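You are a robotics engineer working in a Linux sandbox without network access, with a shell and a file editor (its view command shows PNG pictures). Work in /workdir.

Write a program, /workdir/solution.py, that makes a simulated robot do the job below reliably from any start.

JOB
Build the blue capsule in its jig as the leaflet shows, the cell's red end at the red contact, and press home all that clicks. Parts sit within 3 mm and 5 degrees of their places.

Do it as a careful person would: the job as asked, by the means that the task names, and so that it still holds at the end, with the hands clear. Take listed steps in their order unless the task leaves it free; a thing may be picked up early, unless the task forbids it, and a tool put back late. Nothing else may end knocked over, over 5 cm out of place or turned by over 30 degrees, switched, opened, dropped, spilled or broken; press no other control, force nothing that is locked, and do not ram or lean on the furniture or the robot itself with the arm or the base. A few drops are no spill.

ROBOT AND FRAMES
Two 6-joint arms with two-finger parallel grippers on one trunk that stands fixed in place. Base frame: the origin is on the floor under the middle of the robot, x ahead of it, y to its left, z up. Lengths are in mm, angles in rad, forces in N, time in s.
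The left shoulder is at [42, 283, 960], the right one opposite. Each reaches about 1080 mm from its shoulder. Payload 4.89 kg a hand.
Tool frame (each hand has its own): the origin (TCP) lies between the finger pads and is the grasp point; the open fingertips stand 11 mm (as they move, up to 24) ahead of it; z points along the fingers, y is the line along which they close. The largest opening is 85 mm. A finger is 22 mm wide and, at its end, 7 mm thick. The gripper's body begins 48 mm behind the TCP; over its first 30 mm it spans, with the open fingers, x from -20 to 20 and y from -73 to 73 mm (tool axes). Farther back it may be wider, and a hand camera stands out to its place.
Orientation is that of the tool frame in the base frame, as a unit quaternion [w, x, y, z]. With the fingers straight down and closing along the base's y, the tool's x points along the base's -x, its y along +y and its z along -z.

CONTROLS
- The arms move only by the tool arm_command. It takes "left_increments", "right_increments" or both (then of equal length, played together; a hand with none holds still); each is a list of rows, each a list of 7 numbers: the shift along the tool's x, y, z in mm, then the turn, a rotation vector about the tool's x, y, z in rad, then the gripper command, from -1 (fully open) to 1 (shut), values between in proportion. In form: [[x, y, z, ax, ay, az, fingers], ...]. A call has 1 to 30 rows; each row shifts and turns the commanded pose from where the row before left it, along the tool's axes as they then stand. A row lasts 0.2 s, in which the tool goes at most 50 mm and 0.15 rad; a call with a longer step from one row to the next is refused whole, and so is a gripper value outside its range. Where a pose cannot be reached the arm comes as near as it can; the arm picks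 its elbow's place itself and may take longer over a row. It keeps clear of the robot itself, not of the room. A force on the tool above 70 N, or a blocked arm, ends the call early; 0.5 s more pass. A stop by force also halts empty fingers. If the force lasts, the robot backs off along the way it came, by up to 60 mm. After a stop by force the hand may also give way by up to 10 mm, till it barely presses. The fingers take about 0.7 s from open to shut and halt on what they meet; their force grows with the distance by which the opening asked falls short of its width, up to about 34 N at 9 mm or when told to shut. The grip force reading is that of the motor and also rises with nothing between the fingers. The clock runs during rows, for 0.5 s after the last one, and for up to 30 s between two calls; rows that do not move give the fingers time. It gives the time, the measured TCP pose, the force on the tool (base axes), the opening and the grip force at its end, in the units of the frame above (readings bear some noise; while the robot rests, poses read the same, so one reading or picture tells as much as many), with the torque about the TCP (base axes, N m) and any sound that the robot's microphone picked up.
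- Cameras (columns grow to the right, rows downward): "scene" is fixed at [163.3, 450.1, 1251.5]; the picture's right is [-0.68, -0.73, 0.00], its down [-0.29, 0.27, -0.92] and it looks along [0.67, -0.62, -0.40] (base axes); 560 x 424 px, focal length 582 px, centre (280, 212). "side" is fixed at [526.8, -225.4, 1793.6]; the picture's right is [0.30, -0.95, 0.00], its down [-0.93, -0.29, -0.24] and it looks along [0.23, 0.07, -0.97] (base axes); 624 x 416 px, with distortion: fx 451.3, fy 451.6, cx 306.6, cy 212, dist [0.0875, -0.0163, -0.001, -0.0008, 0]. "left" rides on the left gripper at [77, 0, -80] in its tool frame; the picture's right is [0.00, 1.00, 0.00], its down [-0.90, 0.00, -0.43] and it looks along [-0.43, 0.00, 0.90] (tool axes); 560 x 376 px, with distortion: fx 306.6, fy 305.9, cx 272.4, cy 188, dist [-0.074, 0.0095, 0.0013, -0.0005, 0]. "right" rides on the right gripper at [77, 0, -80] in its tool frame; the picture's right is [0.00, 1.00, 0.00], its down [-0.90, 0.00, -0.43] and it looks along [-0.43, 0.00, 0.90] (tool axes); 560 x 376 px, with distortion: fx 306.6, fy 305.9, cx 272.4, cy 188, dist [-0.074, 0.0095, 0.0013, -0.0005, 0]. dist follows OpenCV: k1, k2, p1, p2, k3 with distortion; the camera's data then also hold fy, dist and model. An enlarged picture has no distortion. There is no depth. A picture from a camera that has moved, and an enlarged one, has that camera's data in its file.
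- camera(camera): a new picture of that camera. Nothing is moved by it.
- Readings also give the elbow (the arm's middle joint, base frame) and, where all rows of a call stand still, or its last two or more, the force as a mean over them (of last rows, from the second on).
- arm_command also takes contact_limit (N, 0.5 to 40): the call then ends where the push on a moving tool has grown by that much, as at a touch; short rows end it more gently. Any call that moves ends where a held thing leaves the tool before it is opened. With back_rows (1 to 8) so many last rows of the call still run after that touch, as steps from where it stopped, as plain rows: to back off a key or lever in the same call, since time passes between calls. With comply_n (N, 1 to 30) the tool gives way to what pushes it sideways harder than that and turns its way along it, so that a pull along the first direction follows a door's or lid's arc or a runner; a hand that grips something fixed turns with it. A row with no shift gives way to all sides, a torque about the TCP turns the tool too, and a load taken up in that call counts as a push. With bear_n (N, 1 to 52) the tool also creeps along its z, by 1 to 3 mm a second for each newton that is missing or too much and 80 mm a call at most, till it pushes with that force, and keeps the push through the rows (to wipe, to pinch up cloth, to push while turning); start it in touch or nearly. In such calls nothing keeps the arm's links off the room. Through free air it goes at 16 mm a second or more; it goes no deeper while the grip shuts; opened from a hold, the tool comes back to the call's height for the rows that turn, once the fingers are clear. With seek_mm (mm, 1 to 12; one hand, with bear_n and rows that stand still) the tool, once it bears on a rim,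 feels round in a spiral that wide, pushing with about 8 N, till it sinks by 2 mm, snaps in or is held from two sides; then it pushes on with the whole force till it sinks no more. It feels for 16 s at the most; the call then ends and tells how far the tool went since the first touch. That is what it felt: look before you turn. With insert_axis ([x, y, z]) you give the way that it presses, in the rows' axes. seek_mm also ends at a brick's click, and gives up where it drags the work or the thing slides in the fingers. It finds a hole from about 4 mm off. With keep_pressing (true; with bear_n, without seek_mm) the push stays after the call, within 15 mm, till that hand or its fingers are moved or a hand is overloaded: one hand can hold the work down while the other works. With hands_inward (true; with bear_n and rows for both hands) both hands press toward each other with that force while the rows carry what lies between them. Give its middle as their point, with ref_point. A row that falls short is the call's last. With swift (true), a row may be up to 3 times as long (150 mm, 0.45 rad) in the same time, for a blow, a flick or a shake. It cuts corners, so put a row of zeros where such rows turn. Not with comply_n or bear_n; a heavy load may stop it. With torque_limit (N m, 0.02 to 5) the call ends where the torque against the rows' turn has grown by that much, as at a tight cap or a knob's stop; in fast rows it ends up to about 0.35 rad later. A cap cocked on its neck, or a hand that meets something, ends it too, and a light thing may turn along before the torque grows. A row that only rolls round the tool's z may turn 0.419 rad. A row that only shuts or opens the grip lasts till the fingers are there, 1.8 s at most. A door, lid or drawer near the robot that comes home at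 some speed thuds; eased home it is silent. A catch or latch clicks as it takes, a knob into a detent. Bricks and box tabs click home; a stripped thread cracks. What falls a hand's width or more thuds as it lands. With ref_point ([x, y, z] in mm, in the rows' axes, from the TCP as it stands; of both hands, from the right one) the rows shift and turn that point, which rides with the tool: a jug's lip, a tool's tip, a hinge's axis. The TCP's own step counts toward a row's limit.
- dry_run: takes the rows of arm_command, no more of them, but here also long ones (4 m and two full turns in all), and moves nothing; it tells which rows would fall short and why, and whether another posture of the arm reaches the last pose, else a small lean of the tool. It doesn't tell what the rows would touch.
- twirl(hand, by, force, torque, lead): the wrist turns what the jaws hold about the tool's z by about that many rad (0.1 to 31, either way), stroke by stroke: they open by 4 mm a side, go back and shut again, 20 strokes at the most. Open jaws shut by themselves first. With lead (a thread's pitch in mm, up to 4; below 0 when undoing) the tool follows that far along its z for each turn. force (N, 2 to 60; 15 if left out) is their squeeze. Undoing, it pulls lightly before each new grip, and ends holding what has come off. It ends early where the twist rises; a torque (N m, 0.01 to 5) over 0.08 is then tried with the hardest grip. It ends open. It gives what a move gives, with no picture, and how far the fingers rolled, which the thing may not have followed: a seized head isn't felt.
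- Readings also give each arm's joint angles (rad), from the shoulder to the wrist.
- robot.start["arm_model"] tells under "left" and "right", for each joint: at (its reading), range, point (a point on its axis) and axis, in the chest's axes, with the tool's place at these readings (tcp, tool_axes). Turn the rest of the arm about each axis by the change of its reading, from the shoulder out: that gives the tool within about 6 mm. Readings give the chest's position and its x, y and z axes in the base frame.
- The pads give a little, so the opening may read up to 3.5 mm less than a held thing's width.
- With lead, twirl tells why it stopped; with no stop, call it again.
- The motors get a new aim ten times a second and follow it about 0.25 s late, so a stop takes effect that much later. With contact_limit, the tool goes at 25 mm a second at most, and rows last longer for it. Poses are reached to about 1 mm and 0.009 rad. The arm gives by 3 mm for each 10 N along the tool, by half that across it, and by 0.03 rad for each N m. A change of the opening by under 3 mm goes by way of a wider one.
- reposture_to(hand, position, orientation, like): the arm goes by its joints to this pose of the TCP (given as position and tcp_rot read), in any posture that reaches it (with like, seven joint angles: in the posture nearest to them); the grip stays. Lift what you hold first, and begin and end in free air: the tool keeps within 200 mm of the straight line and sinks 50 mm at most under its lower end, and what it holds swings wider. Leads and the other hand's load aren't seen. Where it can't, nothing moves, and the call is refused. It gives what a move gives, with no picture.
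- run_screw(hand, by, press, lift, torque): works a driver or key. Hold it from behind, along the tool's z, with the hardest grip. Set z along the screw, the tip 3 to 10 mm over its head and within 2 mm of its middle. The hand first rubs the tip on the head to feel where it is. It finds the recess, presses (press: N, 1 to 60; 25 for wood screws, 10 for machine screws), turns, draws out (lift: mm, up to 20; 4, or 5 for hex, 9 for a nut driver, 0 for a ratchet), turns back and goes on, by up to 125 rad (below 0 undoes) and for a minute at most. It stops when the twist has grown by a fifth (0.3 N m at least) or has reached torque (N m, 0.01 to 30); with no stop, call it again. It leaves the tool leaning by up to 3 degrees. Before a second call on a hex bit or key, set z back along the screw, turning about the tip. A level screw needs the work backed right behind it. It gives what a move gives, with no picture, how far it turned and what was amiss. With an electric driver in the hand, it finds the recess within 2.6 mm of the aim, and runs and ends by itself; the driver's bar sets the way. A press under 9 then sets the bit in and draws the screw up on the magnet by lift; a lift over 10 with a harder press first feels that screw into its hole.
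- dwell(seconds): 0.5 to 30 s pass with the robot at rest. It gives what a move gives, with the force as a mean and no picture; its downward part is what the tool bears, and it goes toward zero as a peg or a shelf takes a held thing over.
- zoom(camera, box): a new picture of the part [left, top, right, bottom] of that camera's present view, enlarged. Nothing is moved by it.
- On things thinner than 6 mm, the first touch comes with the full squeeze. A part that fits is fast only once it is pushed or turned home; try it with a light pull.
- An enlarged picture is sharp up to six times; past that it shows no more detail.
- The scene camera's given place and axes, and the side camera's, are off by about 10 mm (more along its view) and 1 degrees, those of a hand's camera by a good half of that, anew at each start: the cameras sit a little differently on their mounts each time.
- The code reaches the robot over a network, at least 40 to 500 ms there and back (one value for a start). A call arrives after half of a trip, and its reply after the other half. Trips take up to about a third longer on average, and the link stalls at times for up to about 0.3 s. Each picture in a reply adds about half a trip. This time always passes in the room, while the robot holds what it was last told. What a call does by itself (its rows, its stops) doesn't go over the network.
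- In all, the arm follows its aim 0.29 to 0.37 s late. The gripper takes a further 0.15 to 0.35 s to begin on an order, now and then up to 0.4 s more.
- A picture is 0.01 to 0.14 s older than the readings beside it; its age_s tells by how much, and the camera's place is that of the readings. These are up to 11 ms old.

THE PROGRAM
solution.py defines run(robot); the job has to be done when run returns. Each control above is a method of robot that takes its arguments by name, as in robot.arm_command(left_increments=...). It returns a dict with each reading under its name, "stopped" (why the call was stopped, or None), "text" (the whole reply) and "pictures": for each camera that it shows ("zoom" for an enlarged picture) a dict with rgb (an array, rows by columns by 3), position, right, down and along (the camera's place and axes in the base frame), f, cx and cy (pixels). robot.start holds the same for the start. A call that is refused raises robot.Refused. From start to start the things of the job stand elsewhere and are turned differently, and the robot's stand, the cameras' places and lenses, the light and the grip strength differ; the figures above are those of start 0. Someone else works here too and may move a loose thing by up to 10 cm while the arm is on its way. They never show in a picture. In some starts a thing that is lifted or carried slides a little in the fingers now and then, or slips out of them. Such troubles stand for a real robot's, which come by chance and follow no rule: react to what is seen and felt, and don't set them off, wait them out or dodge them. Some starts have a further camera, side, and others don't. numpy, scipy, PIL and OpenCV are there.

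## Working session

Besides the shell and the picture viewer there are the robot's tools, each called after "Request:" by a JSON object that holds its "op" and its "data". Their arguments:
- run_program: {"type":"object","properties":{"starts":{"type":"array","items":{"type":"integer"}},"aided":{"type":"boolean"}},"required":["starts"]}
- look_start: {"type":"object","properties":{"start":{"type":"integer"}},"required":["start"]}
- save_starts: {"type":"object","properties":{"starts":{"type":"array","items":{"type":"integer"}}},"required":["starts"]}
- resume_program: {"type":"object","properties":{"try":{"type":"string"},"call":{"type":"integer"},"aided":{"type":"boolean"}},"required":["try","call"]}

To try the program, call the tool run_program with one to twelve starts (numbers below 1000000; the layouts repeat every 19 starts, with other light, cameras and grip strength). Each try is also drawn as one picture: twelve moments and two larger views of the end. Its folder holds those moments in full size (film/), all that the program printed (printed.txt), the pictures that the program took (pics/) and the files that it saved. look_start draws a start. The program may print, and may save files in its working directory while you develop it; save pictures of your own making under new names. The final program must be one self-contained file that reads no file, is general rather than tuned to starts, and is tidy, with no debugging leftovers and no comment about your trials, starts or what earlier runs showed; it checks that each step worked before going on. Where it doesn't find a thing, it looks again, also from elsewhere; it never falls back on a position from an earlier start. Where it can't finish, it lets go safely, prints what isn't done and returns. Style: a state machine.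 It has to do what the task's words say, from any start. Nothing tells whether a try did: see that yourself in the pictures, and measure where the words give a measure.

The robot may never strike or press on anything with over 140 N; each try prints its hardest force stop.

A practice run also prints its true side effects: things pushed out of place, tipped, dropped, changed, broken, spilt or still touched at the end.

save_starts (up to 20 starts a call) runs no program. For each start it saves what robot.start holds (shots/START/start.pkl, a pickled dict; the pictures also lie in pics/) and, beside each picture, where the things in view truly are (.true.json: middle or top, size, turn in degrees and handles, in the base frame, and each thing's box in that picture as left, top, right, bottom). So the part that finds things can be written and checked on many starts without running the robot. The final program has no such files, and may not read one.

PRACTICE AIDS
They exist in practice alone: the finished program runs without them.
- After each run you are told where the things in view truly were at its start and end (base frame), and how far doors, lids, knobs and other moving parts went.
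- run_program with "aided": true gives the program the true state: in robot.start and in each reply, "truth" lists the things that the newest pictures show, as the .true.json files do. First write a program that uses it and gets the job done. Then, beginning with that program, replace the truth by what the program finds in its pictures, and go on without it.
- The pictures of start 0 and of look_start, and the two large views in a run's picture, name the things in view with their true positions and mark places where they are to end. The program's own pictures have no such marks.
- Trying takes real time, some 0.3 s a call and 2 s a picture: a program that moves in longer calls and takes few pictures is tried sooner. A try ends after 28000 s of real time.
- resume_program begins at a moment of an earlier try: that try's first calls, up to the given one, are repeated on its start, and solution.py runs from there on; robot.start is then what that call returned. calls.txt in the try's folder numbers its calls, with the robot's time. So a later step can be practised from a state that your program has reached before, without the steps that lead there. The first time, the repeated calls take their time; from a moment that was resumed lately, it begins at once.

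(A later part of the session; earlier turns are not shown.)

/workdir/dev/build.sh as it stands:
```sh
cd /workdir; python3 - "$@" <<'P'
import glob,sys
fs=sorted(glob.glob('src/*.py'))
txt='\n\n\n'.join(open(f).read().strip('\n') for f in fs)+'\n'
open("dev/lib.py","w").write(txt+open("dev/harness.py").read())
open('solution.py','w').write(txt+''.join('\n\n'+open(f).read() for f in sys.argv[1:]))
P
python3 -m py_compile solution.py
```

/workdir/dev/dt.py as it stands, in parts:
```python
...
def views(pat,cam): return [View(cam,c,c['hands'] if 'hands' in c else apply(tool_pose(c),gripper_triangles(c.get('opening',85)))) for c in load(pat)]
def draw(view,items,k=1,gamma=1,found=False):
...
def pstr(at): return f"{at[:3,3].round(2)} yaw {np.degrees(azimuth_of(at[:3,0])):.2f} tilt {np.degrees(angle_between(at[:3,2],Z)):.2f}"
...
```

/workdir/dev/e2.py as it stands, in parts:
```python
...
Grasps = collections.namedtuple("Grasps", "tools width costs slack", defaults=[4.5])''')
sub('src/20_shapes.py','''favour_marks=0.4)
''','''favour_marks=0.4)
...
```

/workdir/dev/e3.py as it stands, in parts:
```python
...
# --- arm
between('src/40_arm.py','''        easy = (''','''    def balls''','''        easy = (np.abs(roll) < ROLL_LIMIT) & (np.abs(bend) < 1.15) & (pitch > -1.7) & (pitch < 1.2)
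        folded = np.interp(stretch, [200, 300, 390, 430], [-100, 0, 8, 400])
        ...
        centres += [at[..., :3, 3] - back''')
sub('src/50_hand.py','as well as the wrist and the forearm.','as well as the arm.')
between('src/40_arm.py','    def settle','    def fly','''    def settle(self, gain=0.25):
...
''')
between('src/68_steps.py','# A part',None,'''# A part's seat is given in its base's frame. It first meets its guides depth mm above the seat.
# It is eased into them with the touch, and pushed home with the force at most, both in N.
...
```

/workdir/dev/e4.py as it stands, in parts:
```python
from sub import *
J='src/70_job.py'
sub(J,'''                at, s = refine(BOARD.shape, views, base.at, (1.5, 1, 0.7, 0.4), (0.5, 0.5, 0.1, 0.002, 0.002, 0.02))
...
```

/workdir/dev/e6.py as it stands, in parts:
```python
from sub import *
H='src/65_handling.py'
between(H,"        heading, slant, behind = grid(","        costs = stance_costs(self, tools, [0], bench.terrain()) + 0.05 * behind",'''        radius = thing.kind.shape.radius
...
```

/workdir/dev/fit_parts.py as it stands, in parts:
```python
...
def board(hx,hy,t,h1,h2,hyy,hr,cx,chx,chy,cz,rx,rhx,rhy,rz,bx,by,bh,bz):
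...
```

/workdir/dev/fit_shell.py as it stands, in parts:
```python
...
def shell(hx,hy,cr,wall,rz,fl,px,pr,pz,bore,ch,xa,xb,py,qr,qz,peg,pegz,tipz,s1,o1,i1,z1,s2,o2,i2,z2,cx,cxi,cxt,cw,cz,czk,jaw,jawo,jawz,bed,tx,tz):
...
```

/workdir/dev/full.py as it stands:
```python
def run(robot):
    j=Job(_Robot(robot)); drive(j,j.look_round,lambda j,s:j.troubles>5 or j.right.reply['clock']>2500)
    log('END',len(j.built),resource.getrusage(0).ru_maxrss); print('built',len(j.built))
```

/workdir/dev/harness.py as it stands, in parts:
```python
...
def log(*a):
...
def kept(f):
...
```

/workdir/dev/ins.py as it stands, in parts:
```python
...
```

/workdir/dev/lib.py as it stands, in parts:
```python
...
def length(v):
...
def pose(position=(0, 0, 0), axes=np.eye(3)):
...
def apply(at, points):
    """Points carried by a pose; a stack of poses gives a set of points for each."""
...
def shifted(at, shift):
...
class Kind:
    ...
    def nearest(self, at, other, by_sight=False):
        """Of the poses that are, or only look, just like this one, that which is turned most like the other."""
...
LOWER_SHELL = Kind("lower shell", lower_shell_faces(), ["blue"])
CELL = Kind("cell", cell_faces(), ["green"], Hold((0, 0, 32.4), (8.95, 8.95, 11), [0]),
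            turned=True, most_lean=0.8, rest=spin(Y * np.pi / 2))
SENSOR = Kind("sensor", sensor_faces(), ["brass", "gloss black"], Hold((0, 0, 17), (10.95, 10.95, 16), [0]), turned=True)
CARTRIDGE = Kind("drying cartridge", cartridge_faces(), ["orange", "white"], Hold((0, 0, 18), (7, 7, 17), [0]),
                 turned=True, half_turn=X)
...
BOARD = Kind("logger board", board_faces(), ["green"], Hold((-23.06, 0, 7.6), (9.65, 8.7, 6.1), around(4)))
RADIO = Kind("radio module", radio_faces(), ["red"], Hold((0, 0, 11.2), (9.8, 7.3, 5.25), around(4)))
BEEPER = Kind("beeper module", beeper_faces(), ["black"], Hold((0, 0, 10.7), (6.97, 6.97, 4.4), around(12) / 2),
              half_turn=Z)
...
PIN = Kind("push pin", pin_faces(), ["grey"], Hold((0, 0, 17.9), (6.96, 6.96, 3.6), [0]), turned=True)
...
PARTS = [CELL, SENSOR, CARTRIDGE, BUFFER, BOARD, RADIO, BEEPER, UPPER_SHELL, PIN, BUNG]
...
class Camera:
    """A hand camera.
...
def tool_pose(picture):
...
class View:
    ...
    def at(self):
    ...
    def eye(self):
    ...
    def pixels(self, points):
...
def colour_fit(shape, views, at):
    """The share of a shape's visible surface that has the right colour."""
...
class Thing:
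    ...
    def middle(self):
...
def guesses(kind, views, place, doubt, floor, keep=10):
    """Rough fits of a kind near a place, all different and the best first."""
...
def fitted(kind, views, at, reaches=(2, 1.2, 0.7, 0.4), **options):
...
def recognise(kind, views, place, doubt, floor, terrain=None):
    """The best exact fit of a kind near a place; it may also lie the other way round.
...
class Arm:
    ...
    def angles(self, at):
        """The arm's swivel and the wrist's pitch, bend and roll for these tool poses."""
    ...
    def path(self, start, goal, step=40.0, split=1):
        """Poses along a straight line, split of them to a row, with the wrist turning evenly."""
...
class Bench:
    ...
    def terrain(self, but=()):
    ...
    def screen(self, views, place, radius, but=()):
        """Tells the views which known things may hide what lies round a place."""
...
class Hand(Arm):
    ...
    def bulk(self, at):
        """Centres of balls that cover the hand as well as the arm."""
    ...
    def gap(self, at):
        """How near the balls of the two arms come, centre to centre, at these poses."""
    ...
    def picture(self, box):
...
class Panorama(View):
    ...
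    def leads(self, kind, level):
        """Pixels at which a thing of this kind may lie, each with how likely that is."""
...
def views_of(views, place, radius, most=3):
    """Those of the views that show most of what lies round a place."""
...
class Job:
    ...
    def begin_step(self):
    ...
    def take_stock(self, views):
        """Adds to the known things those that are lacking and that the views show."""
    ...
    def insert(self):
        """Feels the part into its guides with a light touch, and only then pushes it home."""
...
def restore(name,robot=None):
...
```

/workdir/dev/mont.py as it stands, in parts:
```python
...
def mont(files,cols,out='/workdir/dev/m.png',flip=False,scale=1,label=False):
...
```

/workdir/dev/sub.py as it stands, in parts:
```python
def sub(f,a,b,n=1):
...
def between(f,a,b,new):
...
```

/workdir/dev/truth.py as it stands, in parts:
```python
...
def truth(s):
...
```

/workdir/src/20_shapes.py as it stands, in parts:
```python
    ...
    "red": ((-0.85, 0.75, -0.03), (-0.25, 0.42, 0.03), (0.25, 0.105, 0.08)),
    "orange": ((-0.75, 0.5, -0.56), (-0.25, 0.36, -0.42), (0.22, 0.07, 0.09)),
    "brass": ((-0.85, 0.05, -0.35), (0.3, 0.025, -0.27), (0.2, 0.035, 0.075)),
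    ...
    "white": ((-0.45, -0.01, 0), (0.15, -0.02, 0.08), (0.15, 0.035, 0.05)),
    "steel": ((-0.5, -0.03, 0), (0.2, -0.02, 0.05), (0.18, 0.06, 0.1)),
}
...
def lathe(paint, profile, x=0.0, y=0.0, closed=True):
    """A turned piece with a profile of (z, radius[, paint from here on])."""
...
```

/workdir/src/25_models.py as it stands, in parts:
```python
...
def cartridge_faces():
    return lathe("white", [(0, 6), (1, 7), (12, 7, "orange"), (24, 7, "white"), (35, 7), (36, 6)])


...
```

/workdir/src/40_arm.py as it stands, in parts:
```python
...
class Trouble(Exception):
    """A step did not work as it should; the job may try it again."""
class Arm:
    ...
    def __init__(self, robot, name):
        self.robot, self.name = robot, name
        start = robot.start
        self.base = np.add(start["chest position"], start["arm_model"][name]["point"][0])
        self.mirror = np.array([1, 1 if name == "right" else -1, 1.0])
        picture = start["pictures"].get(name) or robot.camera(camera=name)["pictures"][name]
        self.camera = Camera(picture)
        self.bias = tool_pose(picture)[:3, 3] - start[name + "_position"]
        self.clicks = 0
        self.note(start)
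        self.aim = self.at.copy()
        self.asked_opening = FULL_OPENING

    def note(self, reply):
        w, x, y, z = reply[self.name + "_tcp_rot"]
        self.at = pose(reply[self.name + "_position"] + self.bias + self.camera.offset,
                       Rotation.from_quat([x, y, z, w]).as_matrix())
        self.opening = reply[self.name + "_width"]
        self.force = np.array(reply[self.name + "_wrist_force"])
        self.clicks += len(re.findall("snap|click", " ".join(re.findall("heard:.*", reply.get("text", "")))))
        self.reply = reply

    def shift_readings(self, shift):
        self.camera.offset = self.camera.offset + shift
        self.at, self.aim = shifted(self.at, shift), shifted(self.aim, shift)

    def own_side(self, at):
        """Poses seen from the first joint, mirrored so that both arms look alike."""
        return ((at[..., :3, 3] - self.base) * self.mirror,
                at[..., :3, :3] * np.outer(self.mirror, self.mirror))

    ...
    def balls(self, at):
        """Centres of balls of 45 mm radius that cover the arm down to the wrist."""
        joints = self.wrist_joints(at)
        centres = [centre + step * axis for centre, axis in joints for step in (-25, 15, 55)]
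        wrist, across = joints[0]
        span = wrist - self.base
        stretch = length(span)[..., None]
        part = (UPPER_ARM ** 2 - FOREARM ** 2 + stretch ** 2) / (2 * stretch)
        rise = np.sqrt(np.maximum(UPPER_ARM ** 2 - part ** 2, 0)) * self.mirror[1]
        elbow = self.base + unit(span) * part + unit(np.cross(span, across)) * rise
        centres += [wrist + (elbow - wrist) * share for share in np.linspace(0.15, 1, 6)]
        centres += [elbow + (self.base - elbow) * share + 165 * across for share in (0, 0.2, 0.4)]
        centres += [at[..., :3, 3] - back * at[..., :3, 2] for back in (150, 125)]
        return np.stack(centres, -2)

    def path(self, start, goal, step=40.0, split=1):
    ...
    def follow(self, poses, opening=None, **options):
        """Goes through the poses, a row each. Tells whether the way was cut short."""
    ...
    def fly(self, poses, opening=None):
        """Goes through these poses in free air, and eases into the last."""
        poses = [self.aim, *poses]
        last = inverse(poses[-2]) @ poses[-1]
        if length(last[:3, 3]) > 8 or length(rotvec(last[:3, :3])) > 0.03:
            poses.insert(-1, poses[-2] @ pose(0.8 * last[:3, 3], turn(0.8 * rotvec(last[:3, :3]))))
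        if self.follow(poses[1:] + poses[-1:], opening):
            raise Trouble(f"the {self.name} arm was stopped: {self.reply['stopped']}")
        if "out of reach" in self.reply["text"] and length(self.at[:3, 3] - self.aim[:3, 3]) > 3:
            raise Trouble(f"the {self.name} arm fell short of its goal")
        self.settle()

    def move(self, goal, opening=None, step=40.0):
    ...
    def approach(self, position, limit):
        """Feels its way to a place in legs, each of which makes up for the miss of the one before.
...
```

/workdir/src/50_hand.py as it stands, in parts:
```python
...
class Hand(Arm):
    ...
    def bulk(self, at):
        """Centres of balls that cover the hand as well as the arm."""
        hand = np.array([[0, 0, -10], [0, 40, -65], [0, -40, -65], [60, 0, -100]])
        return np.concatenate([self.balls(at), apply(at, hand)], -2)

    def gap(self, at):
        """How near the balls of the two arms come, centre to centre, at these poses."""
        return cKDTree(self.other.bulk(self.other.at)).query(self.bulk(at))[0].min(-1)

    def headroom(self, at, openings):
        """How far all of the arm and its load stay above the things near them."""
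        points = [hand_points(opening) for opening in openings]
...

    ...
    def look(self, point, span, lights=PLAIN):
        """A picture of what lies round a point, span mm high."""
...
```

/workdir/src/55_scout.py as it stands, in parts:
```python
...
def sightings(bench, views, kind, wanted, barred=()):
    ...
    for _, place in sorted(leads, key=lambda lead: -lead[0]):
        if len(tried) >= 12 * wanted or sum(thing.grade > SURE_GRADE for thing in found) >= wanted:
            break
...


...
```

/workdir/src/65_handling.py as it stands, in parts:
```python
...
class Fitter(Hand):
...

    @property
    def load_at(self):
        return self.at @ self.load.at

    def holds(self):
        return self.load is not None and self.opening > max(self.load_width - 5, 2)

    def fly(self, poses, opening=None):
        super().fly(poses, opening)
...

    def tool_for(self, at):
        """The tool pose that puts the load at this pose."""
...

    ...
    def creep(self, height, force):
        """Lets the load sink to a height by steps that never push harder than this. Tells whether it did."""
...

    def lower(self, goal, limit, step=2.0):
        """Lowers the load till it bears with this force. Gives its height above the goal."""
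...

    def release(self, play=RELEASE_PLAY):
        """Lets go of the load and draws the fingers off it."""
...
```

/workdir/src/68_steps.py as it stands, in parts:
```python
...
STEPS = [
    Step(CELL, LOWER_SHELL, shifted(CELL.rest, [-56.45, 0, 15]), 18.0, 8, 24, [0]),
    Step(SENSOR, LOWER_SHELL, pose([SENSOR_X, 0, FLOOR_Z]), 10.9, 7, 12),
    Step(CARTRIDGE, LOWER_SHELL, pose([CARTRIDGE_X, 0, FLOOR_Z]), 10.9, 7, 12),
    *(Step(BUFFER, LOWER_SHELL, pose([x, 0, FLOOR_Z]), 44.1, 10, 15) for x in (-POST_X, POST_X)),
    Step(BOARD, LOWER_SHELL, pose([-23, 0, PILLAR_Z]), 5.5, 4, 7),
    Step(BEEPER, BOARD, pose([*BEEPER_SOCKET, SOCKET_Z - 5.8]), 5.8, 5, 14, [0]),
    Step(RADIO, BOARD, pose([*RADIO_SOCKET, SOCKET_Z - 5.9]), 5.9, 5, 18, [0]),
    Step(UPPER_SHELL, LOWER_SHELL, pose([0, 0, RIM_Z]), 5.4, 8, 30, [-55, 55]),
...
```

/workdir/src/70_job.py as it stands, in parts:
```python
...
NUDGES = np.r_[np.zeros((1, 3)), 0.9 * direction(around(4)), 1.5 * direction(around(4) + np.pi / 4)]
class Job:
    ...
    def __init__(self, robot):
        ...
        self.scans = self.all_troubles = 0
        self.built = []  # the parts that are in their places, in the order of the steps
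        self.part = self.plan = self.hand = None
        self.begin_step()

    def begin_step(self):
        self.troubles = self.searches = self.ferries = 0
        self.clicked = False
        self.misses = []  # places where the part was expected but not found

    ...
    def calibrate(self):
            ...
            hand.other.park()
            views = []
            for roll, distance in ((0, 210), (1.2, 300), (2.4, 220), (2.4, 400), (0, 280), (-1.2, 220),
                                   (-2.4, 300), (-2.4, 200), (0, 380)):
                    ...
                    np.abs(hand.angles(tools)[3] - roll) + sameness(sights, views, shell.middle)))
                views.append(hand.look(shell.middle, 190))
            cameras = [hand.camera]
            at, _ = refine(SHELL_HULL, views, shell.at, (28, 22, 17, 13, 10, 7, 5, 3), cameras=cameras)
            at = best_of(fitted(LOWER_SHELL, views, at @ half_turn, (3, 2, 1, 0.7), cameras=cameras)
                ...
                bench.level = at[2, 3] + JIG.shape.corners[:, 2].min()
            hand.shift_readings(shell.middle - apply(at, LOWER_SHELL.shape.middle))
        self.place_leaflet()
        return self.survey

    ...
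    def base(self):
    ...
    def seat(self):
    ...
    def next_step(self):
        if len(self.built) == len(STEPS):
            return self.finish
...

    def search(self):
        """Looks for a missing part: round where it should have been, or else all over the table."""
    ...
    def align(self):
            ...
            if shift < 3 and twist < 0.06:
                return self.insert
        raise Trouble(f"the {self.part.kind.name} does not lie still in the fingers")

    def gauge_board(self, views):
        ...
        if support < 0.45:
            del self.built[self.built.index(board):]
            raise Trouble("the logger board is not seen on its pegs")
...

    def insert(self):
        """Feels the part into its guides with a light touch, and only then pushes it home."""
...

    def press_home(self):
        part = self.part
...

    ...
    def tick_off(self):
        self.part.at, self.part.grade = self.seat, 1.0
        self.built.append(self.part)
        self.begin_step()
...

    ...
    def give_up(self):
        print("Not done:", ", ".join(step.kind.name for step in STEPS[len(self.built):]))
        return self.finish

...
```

```bash
cd /workdir && cat runs/02[678]_start120/log.txt | sed -E "s/'insert_axis[^}]*//"
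```

```text
[414] EXP 2.20 0 0 3
[419]    reply {'contact_limit': 3} stopped in row 8 (right hand)
[419]     lower 3 [ 2.73 -0.99  5.84] F [-0.2  0.   0.6]
[420]    reply {'bear_n': 12, 'seek_mm': 3, } the right tool went since the first touch: [-1.0, 1.5, -4.4] / heard: snap / stopped in row 3 (right hand): it sank and bears again, or is held from two sides; the commanded pose is now the measured one
[420] seek [2.03 0.23 0.89] [-0.8  0.2  2.5] 678.80
[421] after [2.02 0.3  0.99] [ 0.3 -0.2  1.8]
[414] EXP 0.50 0.50 14 10
[419]    reply {'contact_limit': 10} stopped in row 14 (right hand)
[419]     lower 10 [0.83 0.3  5.29] F [0.2 0.1 0.3]
[420]    reply {'bear_n': 12, 'seek_mm': 3, } the right tool went since the first touch: [-2.3, 2.1, -1.6] / stopped in row 3 (right hand): it sank and bears again, or is held from two sides; the commanded pose is now the measured one
[420] seek [-1.69  1.31  3.89] [ 0.5 -2.7  1.8] 684.60
[421] after [-1.64  1.28  3.97] [ 0.9 -2.1  1.2]
[414] EXP 0 2 0 10
[419]    reply {'contact_limit': 10} stopped in row 14 (right hand)
[419]     lower 10 [0.63 1.41 5.84] F [-0.5  0.   1.4]
[420]    reply {'bear_n': 12, 'seek_mm': 3, } the right tool went since the first touch: [-0.9, -1.4, -5.2] / heard: snap / stopped in row 3 (right hand): it sank and bears again, or is held from two sides; the commanded pose is now the measured one
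[420] seek [-0.96 -0.1   0.22] [-0.9  0.2  2.1] 681.20
[421] after [-0.97 -0.09  0.42] [-0.6 -0.1  1. ]
```

```bash
cd /workdir && python3 dev/ins.py '023_*' cell sensor cartridge buffer board upper pin bung | sed -E 's/\|\([^)]*\)/|/g' | sort -k2,3 -s | awk '{n=gsub(/\|/,"|"); print}' | cut -c1-170 | grep -v -E '^[0-9]+ (cell|sensor|logger|push pin|upper|drying|rubber bu).*  \|( [-0-9.]+/-?[012])+ L[0-9]+\([^)]*\)F-?[0-9]( seen.*| SNAP L[0-9]+\([^)]*\)F-?[0-9]+)$'
```

```text
116 cell  T:the left arm was stopped: stopped in row 7 (left h
116 drying ca  T:the drying cartridge is no longer where it was
119 push pin  | 1.6/-0 1.1/1 0.5/4 -0.9/3 L6(-0.6,-0.6,4.4)F-0 SNAP L15(-0.1,-0.7,0.1)F12
125 push pin  | 1.9/0 0.9/3 0.7/3 -0.9/1 L6(-0.1,0.2,4.6)F-2 SNAP L15(0.0,-0.1,0.2)F12
125 push pin  | 1.4/-0 0.8/1 -0.8/2 L6(0.3,0.0,4.8)F-1 SNAP L15(0.5,-0.2,0.5)F1 T:the left arm fell short of its goal
128 push pin  | 2.7/0 1.1/1 0.7/3 -1.2/2 L6(0.3,0.2,4.8)F0 SNAP L15(0.8,0.2,-0.1)F12
115 rubber bu  | 1.6/1 0.7/2 0.2/4 -0.8/5 SNAP L14(0.0,0.1,-0.7)F16
118 rubber bu  | 1.6/0 1.2/2 1.0/4 0.8/7 0.6/10 | 2.3/-1 0.9/0 0.5/2 -2.8/0 L10(0.5,0.2,0.2)F2 seen 0.33 z-0.1
118 rubber bu  | 3.4/2 1.7/2 1.7/3 1.1/4 0.3/5 -0.9/8 SNAP L14(0.2,-0.2,0.3)F1
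119 rubber bu  | 3.3/1 1.9/2 1.1/4 0.5/6 -0.6/6 SNAP L14(0.5,0.2,0.5)F2
121 rubber bu  | 2.4/0 0.3/-0 -1.6/0 L10(-0.2,0.4,-0.1)F10 seen 0.53 z-0.0
121 rubber bu  | 2.6/2 1.6/3 1.1/4 0.6/5 -0.1/6 SNAP L14(0.2,0.1,0.6)F0
123 rubber bu  T:the rubber buffer is no longer where it was
123 rubber bu  | 2.5/2 2.0/3 0.8/5 0.1/6 -0.3/6 SNAP L14(0.3,-0.3,0.7)F2
125 rubber bu  T:the right arm finds no clear way T:the right arm fell short of its goal
125 rubber bu  T:the right arm finds no clear way T:the right arm fell short of its goal
125 rubber bu  T:the right arm finds no clear way
126 rubber bu  | 2.3/2 1.5/1 1.1/3 0.4/5 -0.5/6 SNAP L14(-0.1,-0.3,0.4)F3
128 rubber bu  | 2.3/0 0.9/-0 0.5/3 -2.2/1 L10(-0.8,-0.5,-0.0)F2 seen 0.48 z-0.3
128 rubber bu  | 2.4/2 2.0/2 1.2/4 0.2/5 -0.8/8 SNAP L14(0.2,0.4,0.7)F1
115 upper she  | 1.7/-0 0.5/-1 -1.7/-0 SNAP L8(-0.1,-0.5,-0.1)F0
118 upper she  T:the upper shell is no longer where it was
118 upper she  | 1.6/-0 0.4/-0 -0.6/0 SNAP L8(0.3,0.1,0.5)F2
119 upper she  | 1.2/-1 0.2/-0 -0.7/0 SNAP L8(-0.2,0.4,0.5)F1
121 upper she  | 1.9/-1 1.1/-1 -1.1/-0 SNAP L8(-0.2,-0.6,0.3)F0
123 upper she  | 1.9/-1 0.1/-0 -0.7/0 SNAP L8(-0.8,-0.0,0.5)F2
125 upper she  | 2.0/-0 0.9/-0 -0.3/-0 SNAP L8(-0.7,-0.6,0.3)F1
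126 upper she  | 1.9/-0 0.0/-1 -1.1/-0 SNAP L8(-0.6,-0.6,0.0)F1
128 upper she  | 2.2/0 0.0/0 -0.9/1 SNAP L8(-0.6,-0.4,0.2)F1
```

```bash
cd /workdir && grep -e STATE -e reply runs/023_start125/log.txt | awk -F'[][]' '$2>512 && $2<530' | cut -c1-200; python3 - <<'P'
import sys; sys.path.insert(0,'dev')
from dt import *
for c in ('0514','0515','0524','0529'):
    j,s=restore(f'runs/023_start125/s{c}.pkl')
    print(c,s)
    for h in j.hands: print('  ',h.name,h.at[:3,3].round(),h.aim[:3,3].round(),np.round(h.angles(h.at),2),h.reply[h.name+'_joint angles'],h.reply[h.name+'_elbow'],h.gap(h.at).round())
P
ls runs/023_start125/film | tail -5; ls runs/023_start125/pics | grep -e ^51[3-9] -e ^52[0-4] | tr '\n' ' '
```

```text
[514] STATE tick_off 10 cpu 51 clock 877.40
[514] STATE next_step 11 cpu 51 clock 877.40
[514] STATE locate 11 cpu 51 clock 877.40
[515]    reply {} left hand out of reach, approached as far as the arm can: row 7 (row 7: the arm would meet the other arm; short by 10.0 mm and 0.017 rad)
[515] STATE recover 11 cpu 51 clock 879.60
[518] STATE next_step 11 cpu 51 clock 882.60
[518] STATE locate 11 cpu 51 clock 882.60
[524] STATE choose_grasp 11 cpu 51 clock 892.30
[524] STATE pick 11 cpu 52 clock 892.30
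[524] STATE recover 11 cpu 52 clock 892.30
[526] STATE next_step 11 cpu 52 clock 895.20
[526] STATE locate 11 cpu 52 clock 895.20
[529]    reply {} right hand out of reach, approached as far as the arm can: row 6 (row 6: the arm would meet the other arm; short by 5.0 mm and 0.07 rad)
[529] STATE recover 11 cpu 52 clock 901.30
0514 locate
   right [ 807. -121.  845.] [ 808. -121.  846.] [ 0.21 -0.    0.02 -0.05] [0.208, 0.88, 0.0, 1.066, 1.948, 1.55, -0.049] [376.8, -345.0, 1231.5] 121.0
   left [ 727. -228.  870.] [ 727. -227.  869.] [ 0.85 -0.42 -1.02 -0.74] [0.848, 1.314, 0.0, 0.572, 2.309, 2.588, -0.737] [325.7, 105.8, 1067.8] 121.0
0515 recover
   right [ 807. -121.  845.] [ 808. -121.  846.] [ 0.21 -0.    0.02 -0.05] [0.208, 0.88, 0.0, 1.066, 1.948, 1.55, -0.049] [376.8, -345.0, 1231.5] 125.0
   left [538. -44. 930.] [ 480.  470. 1050.] [ 0.82 -0.23 -0.77 -0.57] [0.822, 0.552, 0.0, 1.698, 2.484, 2.344, -0.574] [206.7, 250.9, 1322.1] 125.0
0524 recover
   right [ 834. -112.  890.] [ 834. -113.  891.] [ 0.3  -0.2  -0.28 -2.85] [0.297, 0.85, 0.0, 1.091, 2.147, 1.847, -2.854] [362.2, -319.2, 1242.6] 138.0
   left [538. -44. 930.] [ 480.  470. 1050.] [ 0.82 -0.23 -0.77 -0.57] [0.822, 0.552, 0.0, 1.696, 2.477, 2.342, -0.571] [206.7, 250.9, 1322.1] 138.0
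0529 recover
   right [ 900. -169.  830.] [ 854. -140.  831.] [ 0.01 -0.1   0.45 -2.14] [0.016, 1.007, 0.0, 0.956, 2.066, 1.121, -2.138] [420.6, -406.6, 1186.2] 115.0
   left [538. -44. 930.] [ 480.  470. 1050.] [ 0.82 -0.23 -0.77 -0.57] [0.822, 0.552, 0.0, 1.696, 2.477, 2.342, -0.571] [206.7, 250.9, 1322.1] 115.0
07_414s.png
08_574s.png
09_759s.png
10_845s.png
11_940s.png
519_zoom.json 519_zoom.png 520_zoom.json 520_zoom.png 522_zoom.json 522_zoom.png 523_zoom.json 523_zoom.png 
```

```bash
cd /workdir && python3 - <<'P'
import sys; sys.path.insert(0,'dev')
from dt import *
def pair(j):
    a,b=j.right.bulk(j.right.at),j.left.bulk(j.left.at); d=length(a[:,None]-b); i,k=np.unravel_index(d.argmin(),d.shape); return i,k,d.min().round(),a[i].round(),b[k].round()
for c in ('0514','0515','0524','0529','0544'):
    j,s=restore(f'runs/023_start125/s{c}.pkl'); print(c,pair(j))
import collections
R=[]
for f in glob.glob('runs/023_*/s*.pkl'):
    j,s=restore(f) if int(f[-8:-4])>100 else (None,None)
    if j and '125' not in f: R.append(pair(j)[:3])
R=sorted(set(R),key=lambda r:r[2]); print([(int(a),int(b),int(c)) for a,b,c in R[:40]])
P
grep -h 'out of reach' runs/02[03]_*/log.txt | cut -c1-220
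```

```text
0514 (np.int64(23), np.int64(20), np.float64(121.0), array([ 749., -138.,  945.]), array([ 719., -232.,  875.]))
0515 (np.int64(16), np.int64(6), np.float64(125.0), array([ 282., -202., 1177.]), array([ 371., -139., 1116.]))
0524 (np.int64(15), np.int64(6), np.float64(138.0), array([ 316., -165., 1240.]), array([ 372., -139., 1116.]))
0529 (np.int64(16), np.int64(6), np.float64(115.0), array([ 345., -248., 1142.]), array([ 372., -139., 1116.]))
0544 (np.int64(16), np.int64(6), np.float64(114.0), array([ 351., -250., 1134.]), array([ 372., -139., 1116.]))
[(23, 20, 115), (3, 22, 117), (23, 20, 118), (20, 23, 119), (23, 20, 119), (21, 20, 119), (21, 19, 120), (23, 20, 120), (22, 20, 123), (22, 20, 124), (19, 21, 124), (23, 20, 124), (23, 21, 124), (21, 19, 125), (19, 21, 125), (22, 20, 125), (21, 20, 125), (23, 20, 125), (19, 22, 125), (21, 21, 125), (23, 21, 125), (21, 22, 126), (23, 20, 126), (22, 21, 126), (21, 20, 126), (23, 21, 126), (19, 22, 126), (3, 22, 126), (21, 21, 126), (22, 22, 126), (20, 20, 126), (22, 20, 126), (21, 19, 126), (21, 20, 127), (19, 22, 127), (21, 21, 127), (22, 22, 127), (23, 21, 127), (3, 22, 127), (19, 21, 127)]
[298]    reply {} left hand out of reach, approached as far as the arm can: row 15 (row 15: the arm would meet the other arm; short by 34.0 mm and 0.052 rad)
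[305]    reply {} left hand out of reach, approached as far as the arm can: row 15 (row 15: the arm would meet the other arm; short by 32.0 mm and 0.035 rad)
[515]    reply {} left hand out of reach, approached as far as the arm can: row 7 (row 7: the arm would meet the other arm; short by 10.0 mm and 0.017 rad)
[529]    reply {} right hand out of reach, approached as far as the arm can: row 6 (row 6: the arm would meet the other arm; short by 5.0 mm and 0.07 rad)
[544]    reply {} right hand out of reach, approached as far as the arm can: row 4 (row 4: the arm would meet the other arm; short by 3.0 mm and 0.052 rad)
```

```bash
cd /workdir && export OMP_NUM_THREADS=1
cat > dev/e7.py <<'P'
from sub import *
A='src/40_arm.py'
sub(A,'''        self.bias = tool_pose(picture)[:3, 3] - start[name + "_position"]
''','''        self.bias = np.zeros(3)  # what the readings of the tool's place lack
''')
sub(A,'''        picture = start["pictures"].get(name) or robot.camera(camera=name)["pictures"][name]
        self.camera = Camera(picture)
''','''        self.camera = Camera(start["pictures"].get(name) or robot.camera(camera=name)["pictures"][name])
''')
sub(A,'''pose(reply[self.name + "_position"] + self.bias + self.camera.offset,
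                       Rotation''','''pose(reply[self.name + "_position"] + self.bias, Rotation''')
between(A,"    def shift_readings","    def own_side",'''    def match_readings(self, views, readings):
        """Makes the readings agree with the places of these views, but for what turns with the tool."""
        slopes = np.concatenate([np.c_[at[:3, :3], np.eye(3)] for at in readings])
        gaps = np.concatenate([view.eye - (at @ self.camera.mount)[:3, 3] for view, at in zip(views, readings)])
        shift = np.linalg.solve(slopes.T @ slopes + np.diag([0.01] * 3 + [0] * 3), slopes.T @ gaps)[3:]
        self.bias = self.bias + shift
        self.at, self.aim = shifted(self.at, shift), shifted(self.aim, shift)

''')
sub(A,'''> 3:
            raise Trouble(f"the {self.name} arm fell short''','''> 3:
            self.aim = self.at.copy()
            raise Trouble(f"the {self.name} arm fell short''')
sub(A,'''        centres += [elbow + (self.base - elbow) * share + 165 * across for share in (0, 0.2, 0.4)]
        centres += [at[..., :3, 3] - back * at[..., :3, 2] for back in (150, 125)]
''','''        centres += [at[..., :3, 3] - back * at[..., :3, 2] for back in (150, 125)]
        centres += [elbow + (self.base - elbow) * share + 150 * across for share in (0, 0.2, 0.4, 0.6)]
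''')
sub(A,'''        """Centres of balls of 45 mm radius that cover the arm down to the wrist."""''','''        """Centres of balls of 45 mm radius that cover the wrist, the forearm and, the last four, the upper arm."""''')
H='src/50_hand.py'
sub(H,"np.concatenate([self.balls(at), apply(at, hand)], -2)","np.concatenate([apply(at, hand), self.balls(at)], -2)")
between(H,'''        """How near the balls of the two arms come''',"    def headroom",'''        """How near the balls of the two arms come, centre to centre, allowing for the stouter upper arms."""
        gaps = length(self.bulk(at)[..., None, :] - self.other.bulk(self.other.at))
        gaps[..., -4:, :] -= 40
        gaps[..., -4:] -= 40
        return gaps.min((-2, -1))

''')
J='src/70_job.py'
sub(J,'''            views = []
            for roll, distance in''','''            views, readings = [], []
            for roll, distance in''')
sub(J,'''                views.append(hand.look(shell.middle, 190))
''','''                views.append(hand.look(shell.middle, 190))
                readings.append(hand.at)
''')
sub(J,'''            hand.shift_readings(shell.middle - apply(at, LOWER_SHELL.shape.middle))
''','''            hand.camera.offset += shell.middle - apply(at, LOWER_SHELL.shape.middle)
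            hand.match_readings(views, readings)
            log('  calibrated', support, hand.bias - hand.camera.offset, hand.camera.offset, hand.camera.error[:3, 3], np.mean([v.tool[:3,3]-a[:3,3] for v,a in zip(views,readings)],0))
''')
sub(J,"        self.built = []  # the parts that are in their places, in the order of the steps\n","        self.done = [None] * len(STEPS)  # for each step, the part that it has put in its place\n")
sub(J,'''    @property
    def step(self):
        return STEPS[len(self.built)]
''','''    @property
    def built(self):
        return [part for part in self.done if part]

    @property
    def step(self):
        return STEPS[self.done.index(None)]
''')
sub(J,"if len(self.built) == len(STEPS):","if all(self.done):")
sub(J,"del self.built[self.built.index(board):]","self.done[self.done.index(board)] = None")
sub(J,"self.built.append(self.part)","self.done[self.done.index(None)] = self.part")
sub(J,"step.kind.name for step in STEPS[len(self.built):]","step.kind.name for step, part in zip(STEPS, self.done) if not part")
sub(J,"                return self.insert\n","                return self.plug if base.kind is BOARD else self.insert\n")
between(J,"    def insert(self):","    def press_home",'''    def descend(self, shift):
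        """Lowers the part to this far from its seat. Gives its pose in the seat."""
        hand = self.hand
        goal = self.part.kind.nearest(self.seat, hand.load_at)
        hand.clicked = False
        if not hand.approach(hand.tool_for(goal)[:3, 3] + shift, 4):
            raise Trouble(f"the {self.part.kind.name} met something over its seat")
        return goal

    def insert(self):
        """Feels the part into its guides with a light touch, a little to one side if it misses them."""
        hand, step = self.hand, self.step
        for nudge in NUDGES:
            goal = self.descend(nudge + (step.depth + 1.5) * Z)
            if hand.creep(goal[2, 3] + step.depth - 1.8, step.touch):
                return self.push_home
            hand.move(hand.tool_for(shifted(goal, (step.depth + 7) * Z)), step=2)
        raise Trouble(f"the {step.kind.name} does not enter its guides")

    def plug(self):
        """Works a module's legs into their socket without drawing back, which would lift the board."""
        hand, step = self.hand, self.step
        goal = self.descend((step.depth + 2.7) * Z)
        hand.lower(goal, step.touch, 0.8)
        for _ in range(3):
            if not hand.clicked and hand.load_at[2, 3] > goal[2, 3] + step.depth - 1.8:
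                hand.seek(12, 3)
        if hand.load_at[2, 3] > goal[2, 3] + step.depth - 1.5:
            raise Trouble(f"the {step.kind.name} does not enter its socket")
        return self.push_home

    def push_home(self):
        """Pushes the part down, harder by degrees, till it sits and has clicked if it should."""
        hand, step = self.hand, self.step
        goal = step.kind.nearest(self.seat, hand.load_at)
        height = hand.load_at[2, 3] - goal[2, 3]
        for force in (step.touch, 0.6 * step.force, step.force):
            if height > 0.9 or step.press_points and not hand.clicked:
                height = hand.lower(goal, force, 1 + height / 25)
        if height > (2.5 if step.press_points else 1.5):
            raise Trouble(f"the {step.kind.name} sticks {height:.0f} mm above its seat")
        self.clicked = hand.clicked
        hand.release()
        return self.tick_off if self.clicked else self.press_home if step.press_points else self.check

''')
sub(A,"        self.clicks = 0\n","        self.clicked = False\n")
sub(A,'''self.clicks += len(re.findall("snap|click", " ".join(re.findall("heard:.*", reply.get("text", "")))))''','''self.clicked |= bool(re.search("heard:.*(snap|click)", reply.get("text", "")))''')
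F='src/65_handling.py'
sub(F,'''    def lower(self''','''    def seek(self, force, radius):
        """Bears down on the load and feels round with it till it sinks."""
        self.follow([self.aim] * 3, bear_n=force, seek_mm=radius, insert_axis=[*map(float, -self.aim[2, :3])])
        log('    seek', self.load_at[:3,3], self.force)

    def lower(self''')
sub('src/68_steps.py',"5.8, 5, 14, [0]","5.8, 6, 18, [0]")
sub('src/68_steps.py',"5.9, 5, 18, [0]","5.9, 6, 18, [0]")
P
cd dev && python3 e7.py && cd .. && bash dev/build.sh dev/harness.py dev/full.py; grep -n "clicks\|cKDTree" src/*.py; ls runs/023_*/k*pan* | wc -l; du -sh runs/023_start124/k*pan* | head -3
```

```text
src/10_geometry.py:14:from scipy.spatial import cKDTree
src/55_scout.py:49:    points = points[cKDTree(points).query(points, 3)[0][:, -1] < 60]
src/68_steps.py:5:# One that clicks has points to press on, along its base.
47
18M	runs/023_start124/k0097_pan.pkl
18M	runs/023_start124/k0200_pan.pkl
18M	runs/023_start124/k0242_pan.pkl
```

```bash
cd /workdir && export OMP_NUM_THREADS=1; cat >> dev/harness.py <<'P'
_restore=restore
def restore(name,robot=None):
    o=_restore(name,robot); j=o[0] if isinstance(o,tuple) else o
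    if isinstance(j,Job) and 'done' not in j.__dict__: b=j.__dict__.pop('built'); j.done=b+[None]*(12-len(b))
    return o
P
bash dev/build.sh dev/harness.py dev/full.py
cat > dev/t18.py <<'P'
from dt import *
lib.log=lambda *a: None
ims=[]
for f,kind,p in (('124/k0097',CARTRIDGE,[744,49,758]),('124/k0200',CARTRIDGE,[744,49,758]),('131/k0095',SENSOR,[721,-193,751]),('131/'+sorted(glob.glob('runs/023_start131/k*pan*'))[1][-13:-8],SENSOR,[721,-193,751])):
    j,vs=kept(f'runs/023_start{f}_pan.pkl'); p=np.array(p,float); b=j.bench; b.things=b.things[:2]
    b.screen(vs,p,np.inf); ch=views_of(vs,p,kind.shape.radius)
    t=recognise(kind,ch,p,12,b.level,b.terrain()); print(f,len(ch),t.middle.round(),t.grade,colour_fit(kind.shape,ch,t.at),[g.grade.round(2) for g in guesses(kind,ch,p,12,b.level)[:2]])
    for v in (ch*3)[:3]:
        q=v.pixels(p); ims.append(cv2.getRectSubPix(v.picture['rgb'][...,::-1].copy(),(130,130),tuple(q)))
    for v in ch:
        L=list(v.leads(kind,b.level)); print('   leads',len(L),[(round(o,2),round(length(px-v.pixels(p)))) for px,o in L if length(px-v.pixels(p))<40])
mont(ims,6,scale=1.4)
P
python3 dev/t18.py
```

```text
124/k0097 3 [741.  50. 757.] 0.3237231134603802 0.8447077835228008 [np.float64(0.46), np.float64(0.43)]
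   leads 36 [(np.float32(0.31), 22), (np.float32(0.88), 13)]
   leads 55 [(np.float32(0.88), 9)]
   leads 72 [(np.float32(0.86), 18), (np.float32(0.5), 7)]
124/k0200 3 [747.  50. 760.] 0.31601064257797085 0.8260339605426811 [np.float64(0.47), np.float64(0.47)]
   leads 25 [(np.float32(0.49), 7), (np.float32(0.69), 21)]
   leads 50 [(np.float32(0.85), 3)]
   leads 51 [(np.float32(0.83), 16), (np.float32(0.36), 11)]
131/k0095 2 [ 721. -192.  752.] 0.7812227724745138 0.9546017570983145 [np.float64(0.67), np.float64(0.63)]
   leads 34 [(0.45, 2), (np.float32(0.29), 17), (np.float32(0.32), 18)]
   leads 52 [(0.45, 3), (np.float32(0.38), 18), (np.float32(0.37), 20)]
131/k0165 2 [ 721. -192.  751.] 0.8050892323111755 0.9363003644414079 [np.float64(0.65), np.float64(0.64)]
   leads 27 [(0.45, 2), (np.float32(0.28), 17), (np.float32(0.29), 17)]
   leads 47 [(0.45, 2), (np.float32(0.28), 13), (np.float32(0.28), 16)]
```

View /workdir/dev/m.png

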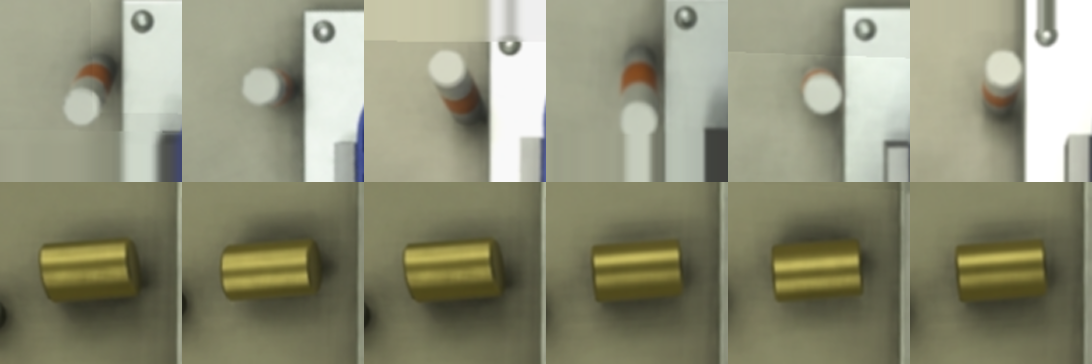

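```bash
cd /workdir && export OMP_NUM_THREADS=1; cat > dev/t19.py <<'P'
# grades at the true places, first survey of each run
from dt import *
from truth import truth
lib.log=lambda *a: None
KN={'brass sensor':SENSOR,'green cell':CELL,**{k.name:k for k in PARTS}}
res={}
for r in sorted(glob.glob('runs/023_*')):
    j,vs=kept(sorted(glob.glob(r+'/k*pan*'))[0]); b=j.bench; b.things=b.things[:2]; s=int(r.split('start')[1])
    b.screen(vs,np.zeros(3),np.inf)
    for t in truth(s%19):
        kind=KN.get(t['name'])
        if kind in (CARTRIDGE,BOARD,RADIO,PIN,BEEPER):
            p=np.array(t['centre'],float); ch=views_of(vs,p,kind.shape.radius); g=guesses(kind,ch,p,12,b.level)[0]; row=[g.grade]
            for slip in (.0006,.0015,.004):
                lib.VIEW_SLIP=slip; row.append(fitted(kind,ch,g.at,least_share=.7).grade)
            res.setdefault(kind.name,[]).append((s,*row))
for k,v in res.items():
    v=np.array(v); print(k); print(v[:,0].astype(int)); print((100*v[:,1:].T).astype(int))
P
time python3 dev/t19.py
```

```text
beeper module
[115 116 118 119 120 121 123 124 125 126 128 131]
[[68 63 74 67 65 70 70 65 67 71 69 74]
 [76 69 81 84 78 79 76 75 72 80 76 80]
 [76 68 81 84 78 78 76 75 72 80 76 80]
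 [75 67 80 83 77 76 75 74 72 79 75 78]]
drying cartridge
[115 116 118 119 120 121 123 124 125 126 128 131]
[[55 58 49 67 57 50 78 46 56 50 47 46]
 [33 70 32 63 49 47 38 31 69 38 52 29]
 [33 70 32 61 49 48 37 31 69 35 52 30]
 [31 71 35 63 49 47 38 33 69 35 52 30]]
logger board
[115 116 118 119 120 121 123 124 125 126 128 131]
[[61 62 55 71 70 59 67 62 54 67 57 62]
 [65 75 63 90 74 67 76 69 68 87 68 65]
 [65 75 63 90 73 69 76 68 68 87 68 65]
 [65 75 63 90 73 72 76 68 68 87 68 64]]
push pin
[115 115 116 116 118 118 119 119 120 120 121 121 123 123 124 124 125 125 126 126 128 128 131 131]
[[58 61 56 63 57 52 57 60 64 61 61 60 58 58 59 53 55 57 60 56 57 48 48 61]
 [84 86 80 82 79 67 85 75 83 85 84 75 80 63 78 68 79 72 85 79 82 50 73 77]
 [83 86 83 82 80 54 85 76 83 85 82 75 80 63 78 69 79 68 84 77 82 51 66 80]
 [84 85 82 81 81 62 86 76 83 85 83 74 81 64 79 68 78 68 85 76 82 53 64 77]]
radio module
[115 116 118 119 120 121 123 124 125 126 128 131]
[[49 47 50 48 48 50 50 45 51 49 46 48]
 [66 61 54 60 60 60 69 61 57 55 40 49]
 [65 62 55 60 61 60 69 61 57 55 49 48]
 [67 62 56 60 60 56 67 55 57 55 48 47]]
real	0m10.996s
user	0m10.299s
sys	0m0.303s
```

```bash
cd /workdir && export OMP_NUM_THREADS=1; cat > dev/t20.py <<'P'
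from dt import *
lib.log=lambda *a: None
ims=[]
for f,kind,p in ((124,CARTRIDGE,[744,49,758]),(131,CARTRIDGE,[688,187,758]),(118,CARTRIDGE,[677,122,758]),(128,RADIO,[704,-19,748])):
    j,vs=kept(sorted(glob.glob(f'runs/023_start{f}/k*_pan.pkl'))[0]); p=np.array(p,float); b=j.bench; b.things=b.things[:2]
    b.screen(vs,p,np.inf); ch=views_of(vs,p,kind.shape.radius)
    t=recognise(kind,ch,p,12,b.level,b.terrain()); print(f,len(ch),pstr(t.at),t.grade,colour_fit(kind.shape,ch,t.at))
    if kind is CARTRIDGE: u=fitted(kind,ch,pose(p-18*Z)); print('   ',pstr(u.at),u.grade)
    for v in ch:
        q=((v.pixels(p)+.5)*3).astype(int); ims.append(cv2.getRectSubPix(draw(v,[(kind.shape,t.at)],3),(240,240),tuple(map(float,q))))
mont(ims,5)
P
python3 dev/t20.py
```

```text
124 3 [738.34  50.4  739.37] yaw -4.71 tilt 9.51 0.3237231134603802 0.8447077835228008
    [744.86  49.76 739.28] yaw -6.50 tilt 1.29 0.3131943150631169
131 2 [687.3  187.73 739.33] yaw -163.48 tilt 1.14 0.5484869127847826 0.8691571586884749
    [687.32 187.57 739.32] yaw -0.16 tilt 1.35 0.48663603266189276
118 2 [676.28 120.38 775.6 ] yaw 152.80 tilt 178.99 0.5798009581263663 0.876785643296862
    [676.74 119.88 739.65] yaw -15.27 tilt 0.86 0.49489300616810067
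128 2 [702.86 -18.53 737.02] yaw -153.13 tilt 3.11 0.5719511570487387 0.7889020284173309
```

View /workdir/dev/m.png

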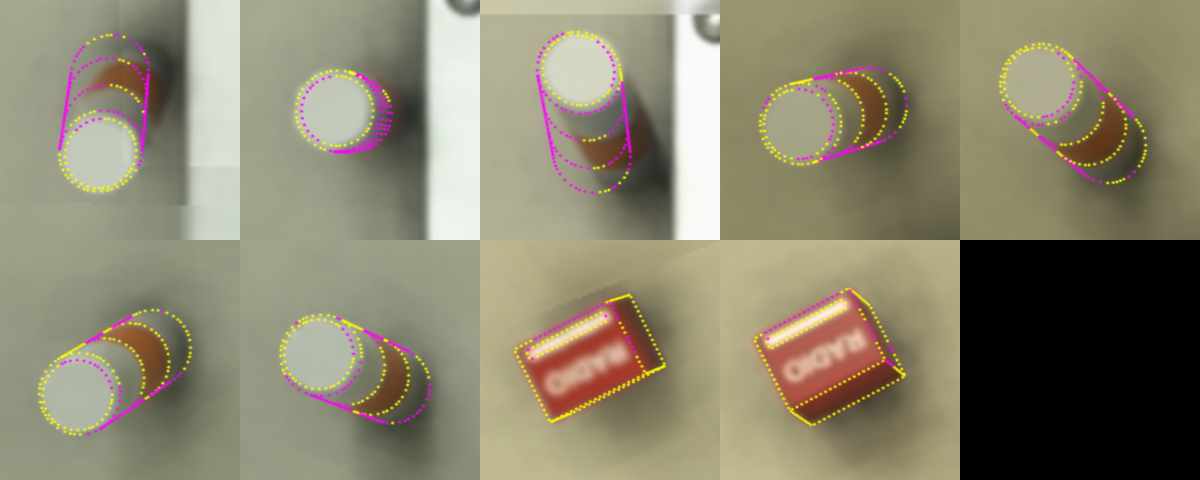

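```bash
cd /workdir && export OMP_NUM_THREADS=1; cat > dev/e8.py <<'P'
from sub import *
sub('src/20_shapes.py','''    "orange": ((-0.75, 0.5, -0.56),''','''    "orange": ((-1.05, 0.46, -0.5),''')
sub('src/20_shapes.py','''    "steel":''','''    "chalk": ((-0.75, -0.01, 0), (0.15, -0.02, 0.08), (0.15, 0.035, 0.05)),
    "steel":''')
sub('src/25_models.py','''lathe("white", [(0, 6), (1, 7), (12, 7, "orange"), (24, 7, "white")''','''lathe("chalk", [(0, 6), (1, 7), (12, 7, "orange"), (24, 7, "chalk")''')
sub('src/55_scout.py',"len(tried) >= 12 * wanted","len(tried) >= 40")
P
cd dev && python3 e8.py && cd .. && bash dev/build.sh dev/harness.py dev/full.py
cat > dev/t21.py <<'P'
# whole survey against truth: t21.py files
from dt import *
from truth import truth
lib.log=lambda *a: None
KN={'brass sensor':SENSOR,'green cell':CELL,**{k.name:k for k in PARTS}}
for f in sys.argv[1:]:
    if not f.endswith('pkl'): f=sorted(glob.glob(f+'/k*pan*'))[0]
    j,vs=kept(f); b=j.bench; b.things=b.things[:2]; s=int(f.split('start')[1].split('/')[0]); j.done=[None]*12; j.begin_step()
    t0=time.time(); j.take_stock(vs); left=b.things[2:]; out=''
    for t in truth(s%19):
        name=KN[t['name']].name if t['name'] in KN else t['name']
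        if name in KN or 'block' in name:
            m=[x for x in left if x.kind.name==name and length(x.middle-t['centre'])<14]
            if m: left.remove(m[0]); e=length(m[0].middle-t['centre']); out+=f' {name.split()[-1][:5] if "module" not in name else name[:5]} {m[0].grade:.2f}'+(f'({e:.0f}mm)' if e>4 else '') if m[0].grade<.6 or e>4 else ''
            else: out+=f' MISS {name} {t["centre"]}'
    print(s,'%.0fs'%(time.time()-t0),out,'| false:',[(x.kind.name,x.middle.round().tolist(),round(float(x.grade),2)) for x in left],flush=True)
P
R=($(ls -d runs/023_*)); python3 dev/t21.py ${R[@]:0:6} > /tmp/a.txt & python3 dev/t21.py ${R[@]:6} > /tmp/b.txt; wait; cat /tmp/a.txt /tmp/b.txt
```

```text
115 13s  senso 0.53 MISS drying cartridge [800.0, 38.0, 758.0] MISS logger board [624.0, -292.0, 765.0] | false: [('drying cartridge', [621.0, -293.0, 762.0], 0.52)]
116 11s  | false: []
118 13s  cartr 0.55 MISS kitting block [738.0, -390.0, 749.0] radio 0.55 | false: [('kitting block', [816.0, 102.0, 760.0], 0.79)]
119 14s  cartr 0.55 | false: [('kitting block', [911.0, 76.0, 748.0], 0.79)]
120 12s  MISS drying cartridge [927.0, -143.0, 758.0] MISS push pin [682.0, -610.0, 751.0] | false: [('push pin', [693.0, -607.0, 785.0], 0.79), ('drying cartridge', [764.0, -230.0, 763.0], 0.46)]
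121 10s  cartr 0.50 | false: []
123 14s  cartr 0.70(8mm) | false: []
124 11s  senso 0.77(7mm) MISS drying cartridge [744.0, 49.0, 758.0] | false: [('drying cartridge', [763.0, -26.0, 761.0], 0.49)]
125 10s  senso 0.42 | false: []
126 11s  cartr 0.53 radio 0.56 | false: []
128 13s  cartr 0.51 radio 0.57 | false: []
131 13s  cartr 0.51 MISS kitting block [726.0, -434.0, 749.0] board 0.59(13mm) radio 0.57 | false: [('kitting block', [774.0, 51.0, 766.0], 0.66)]
```

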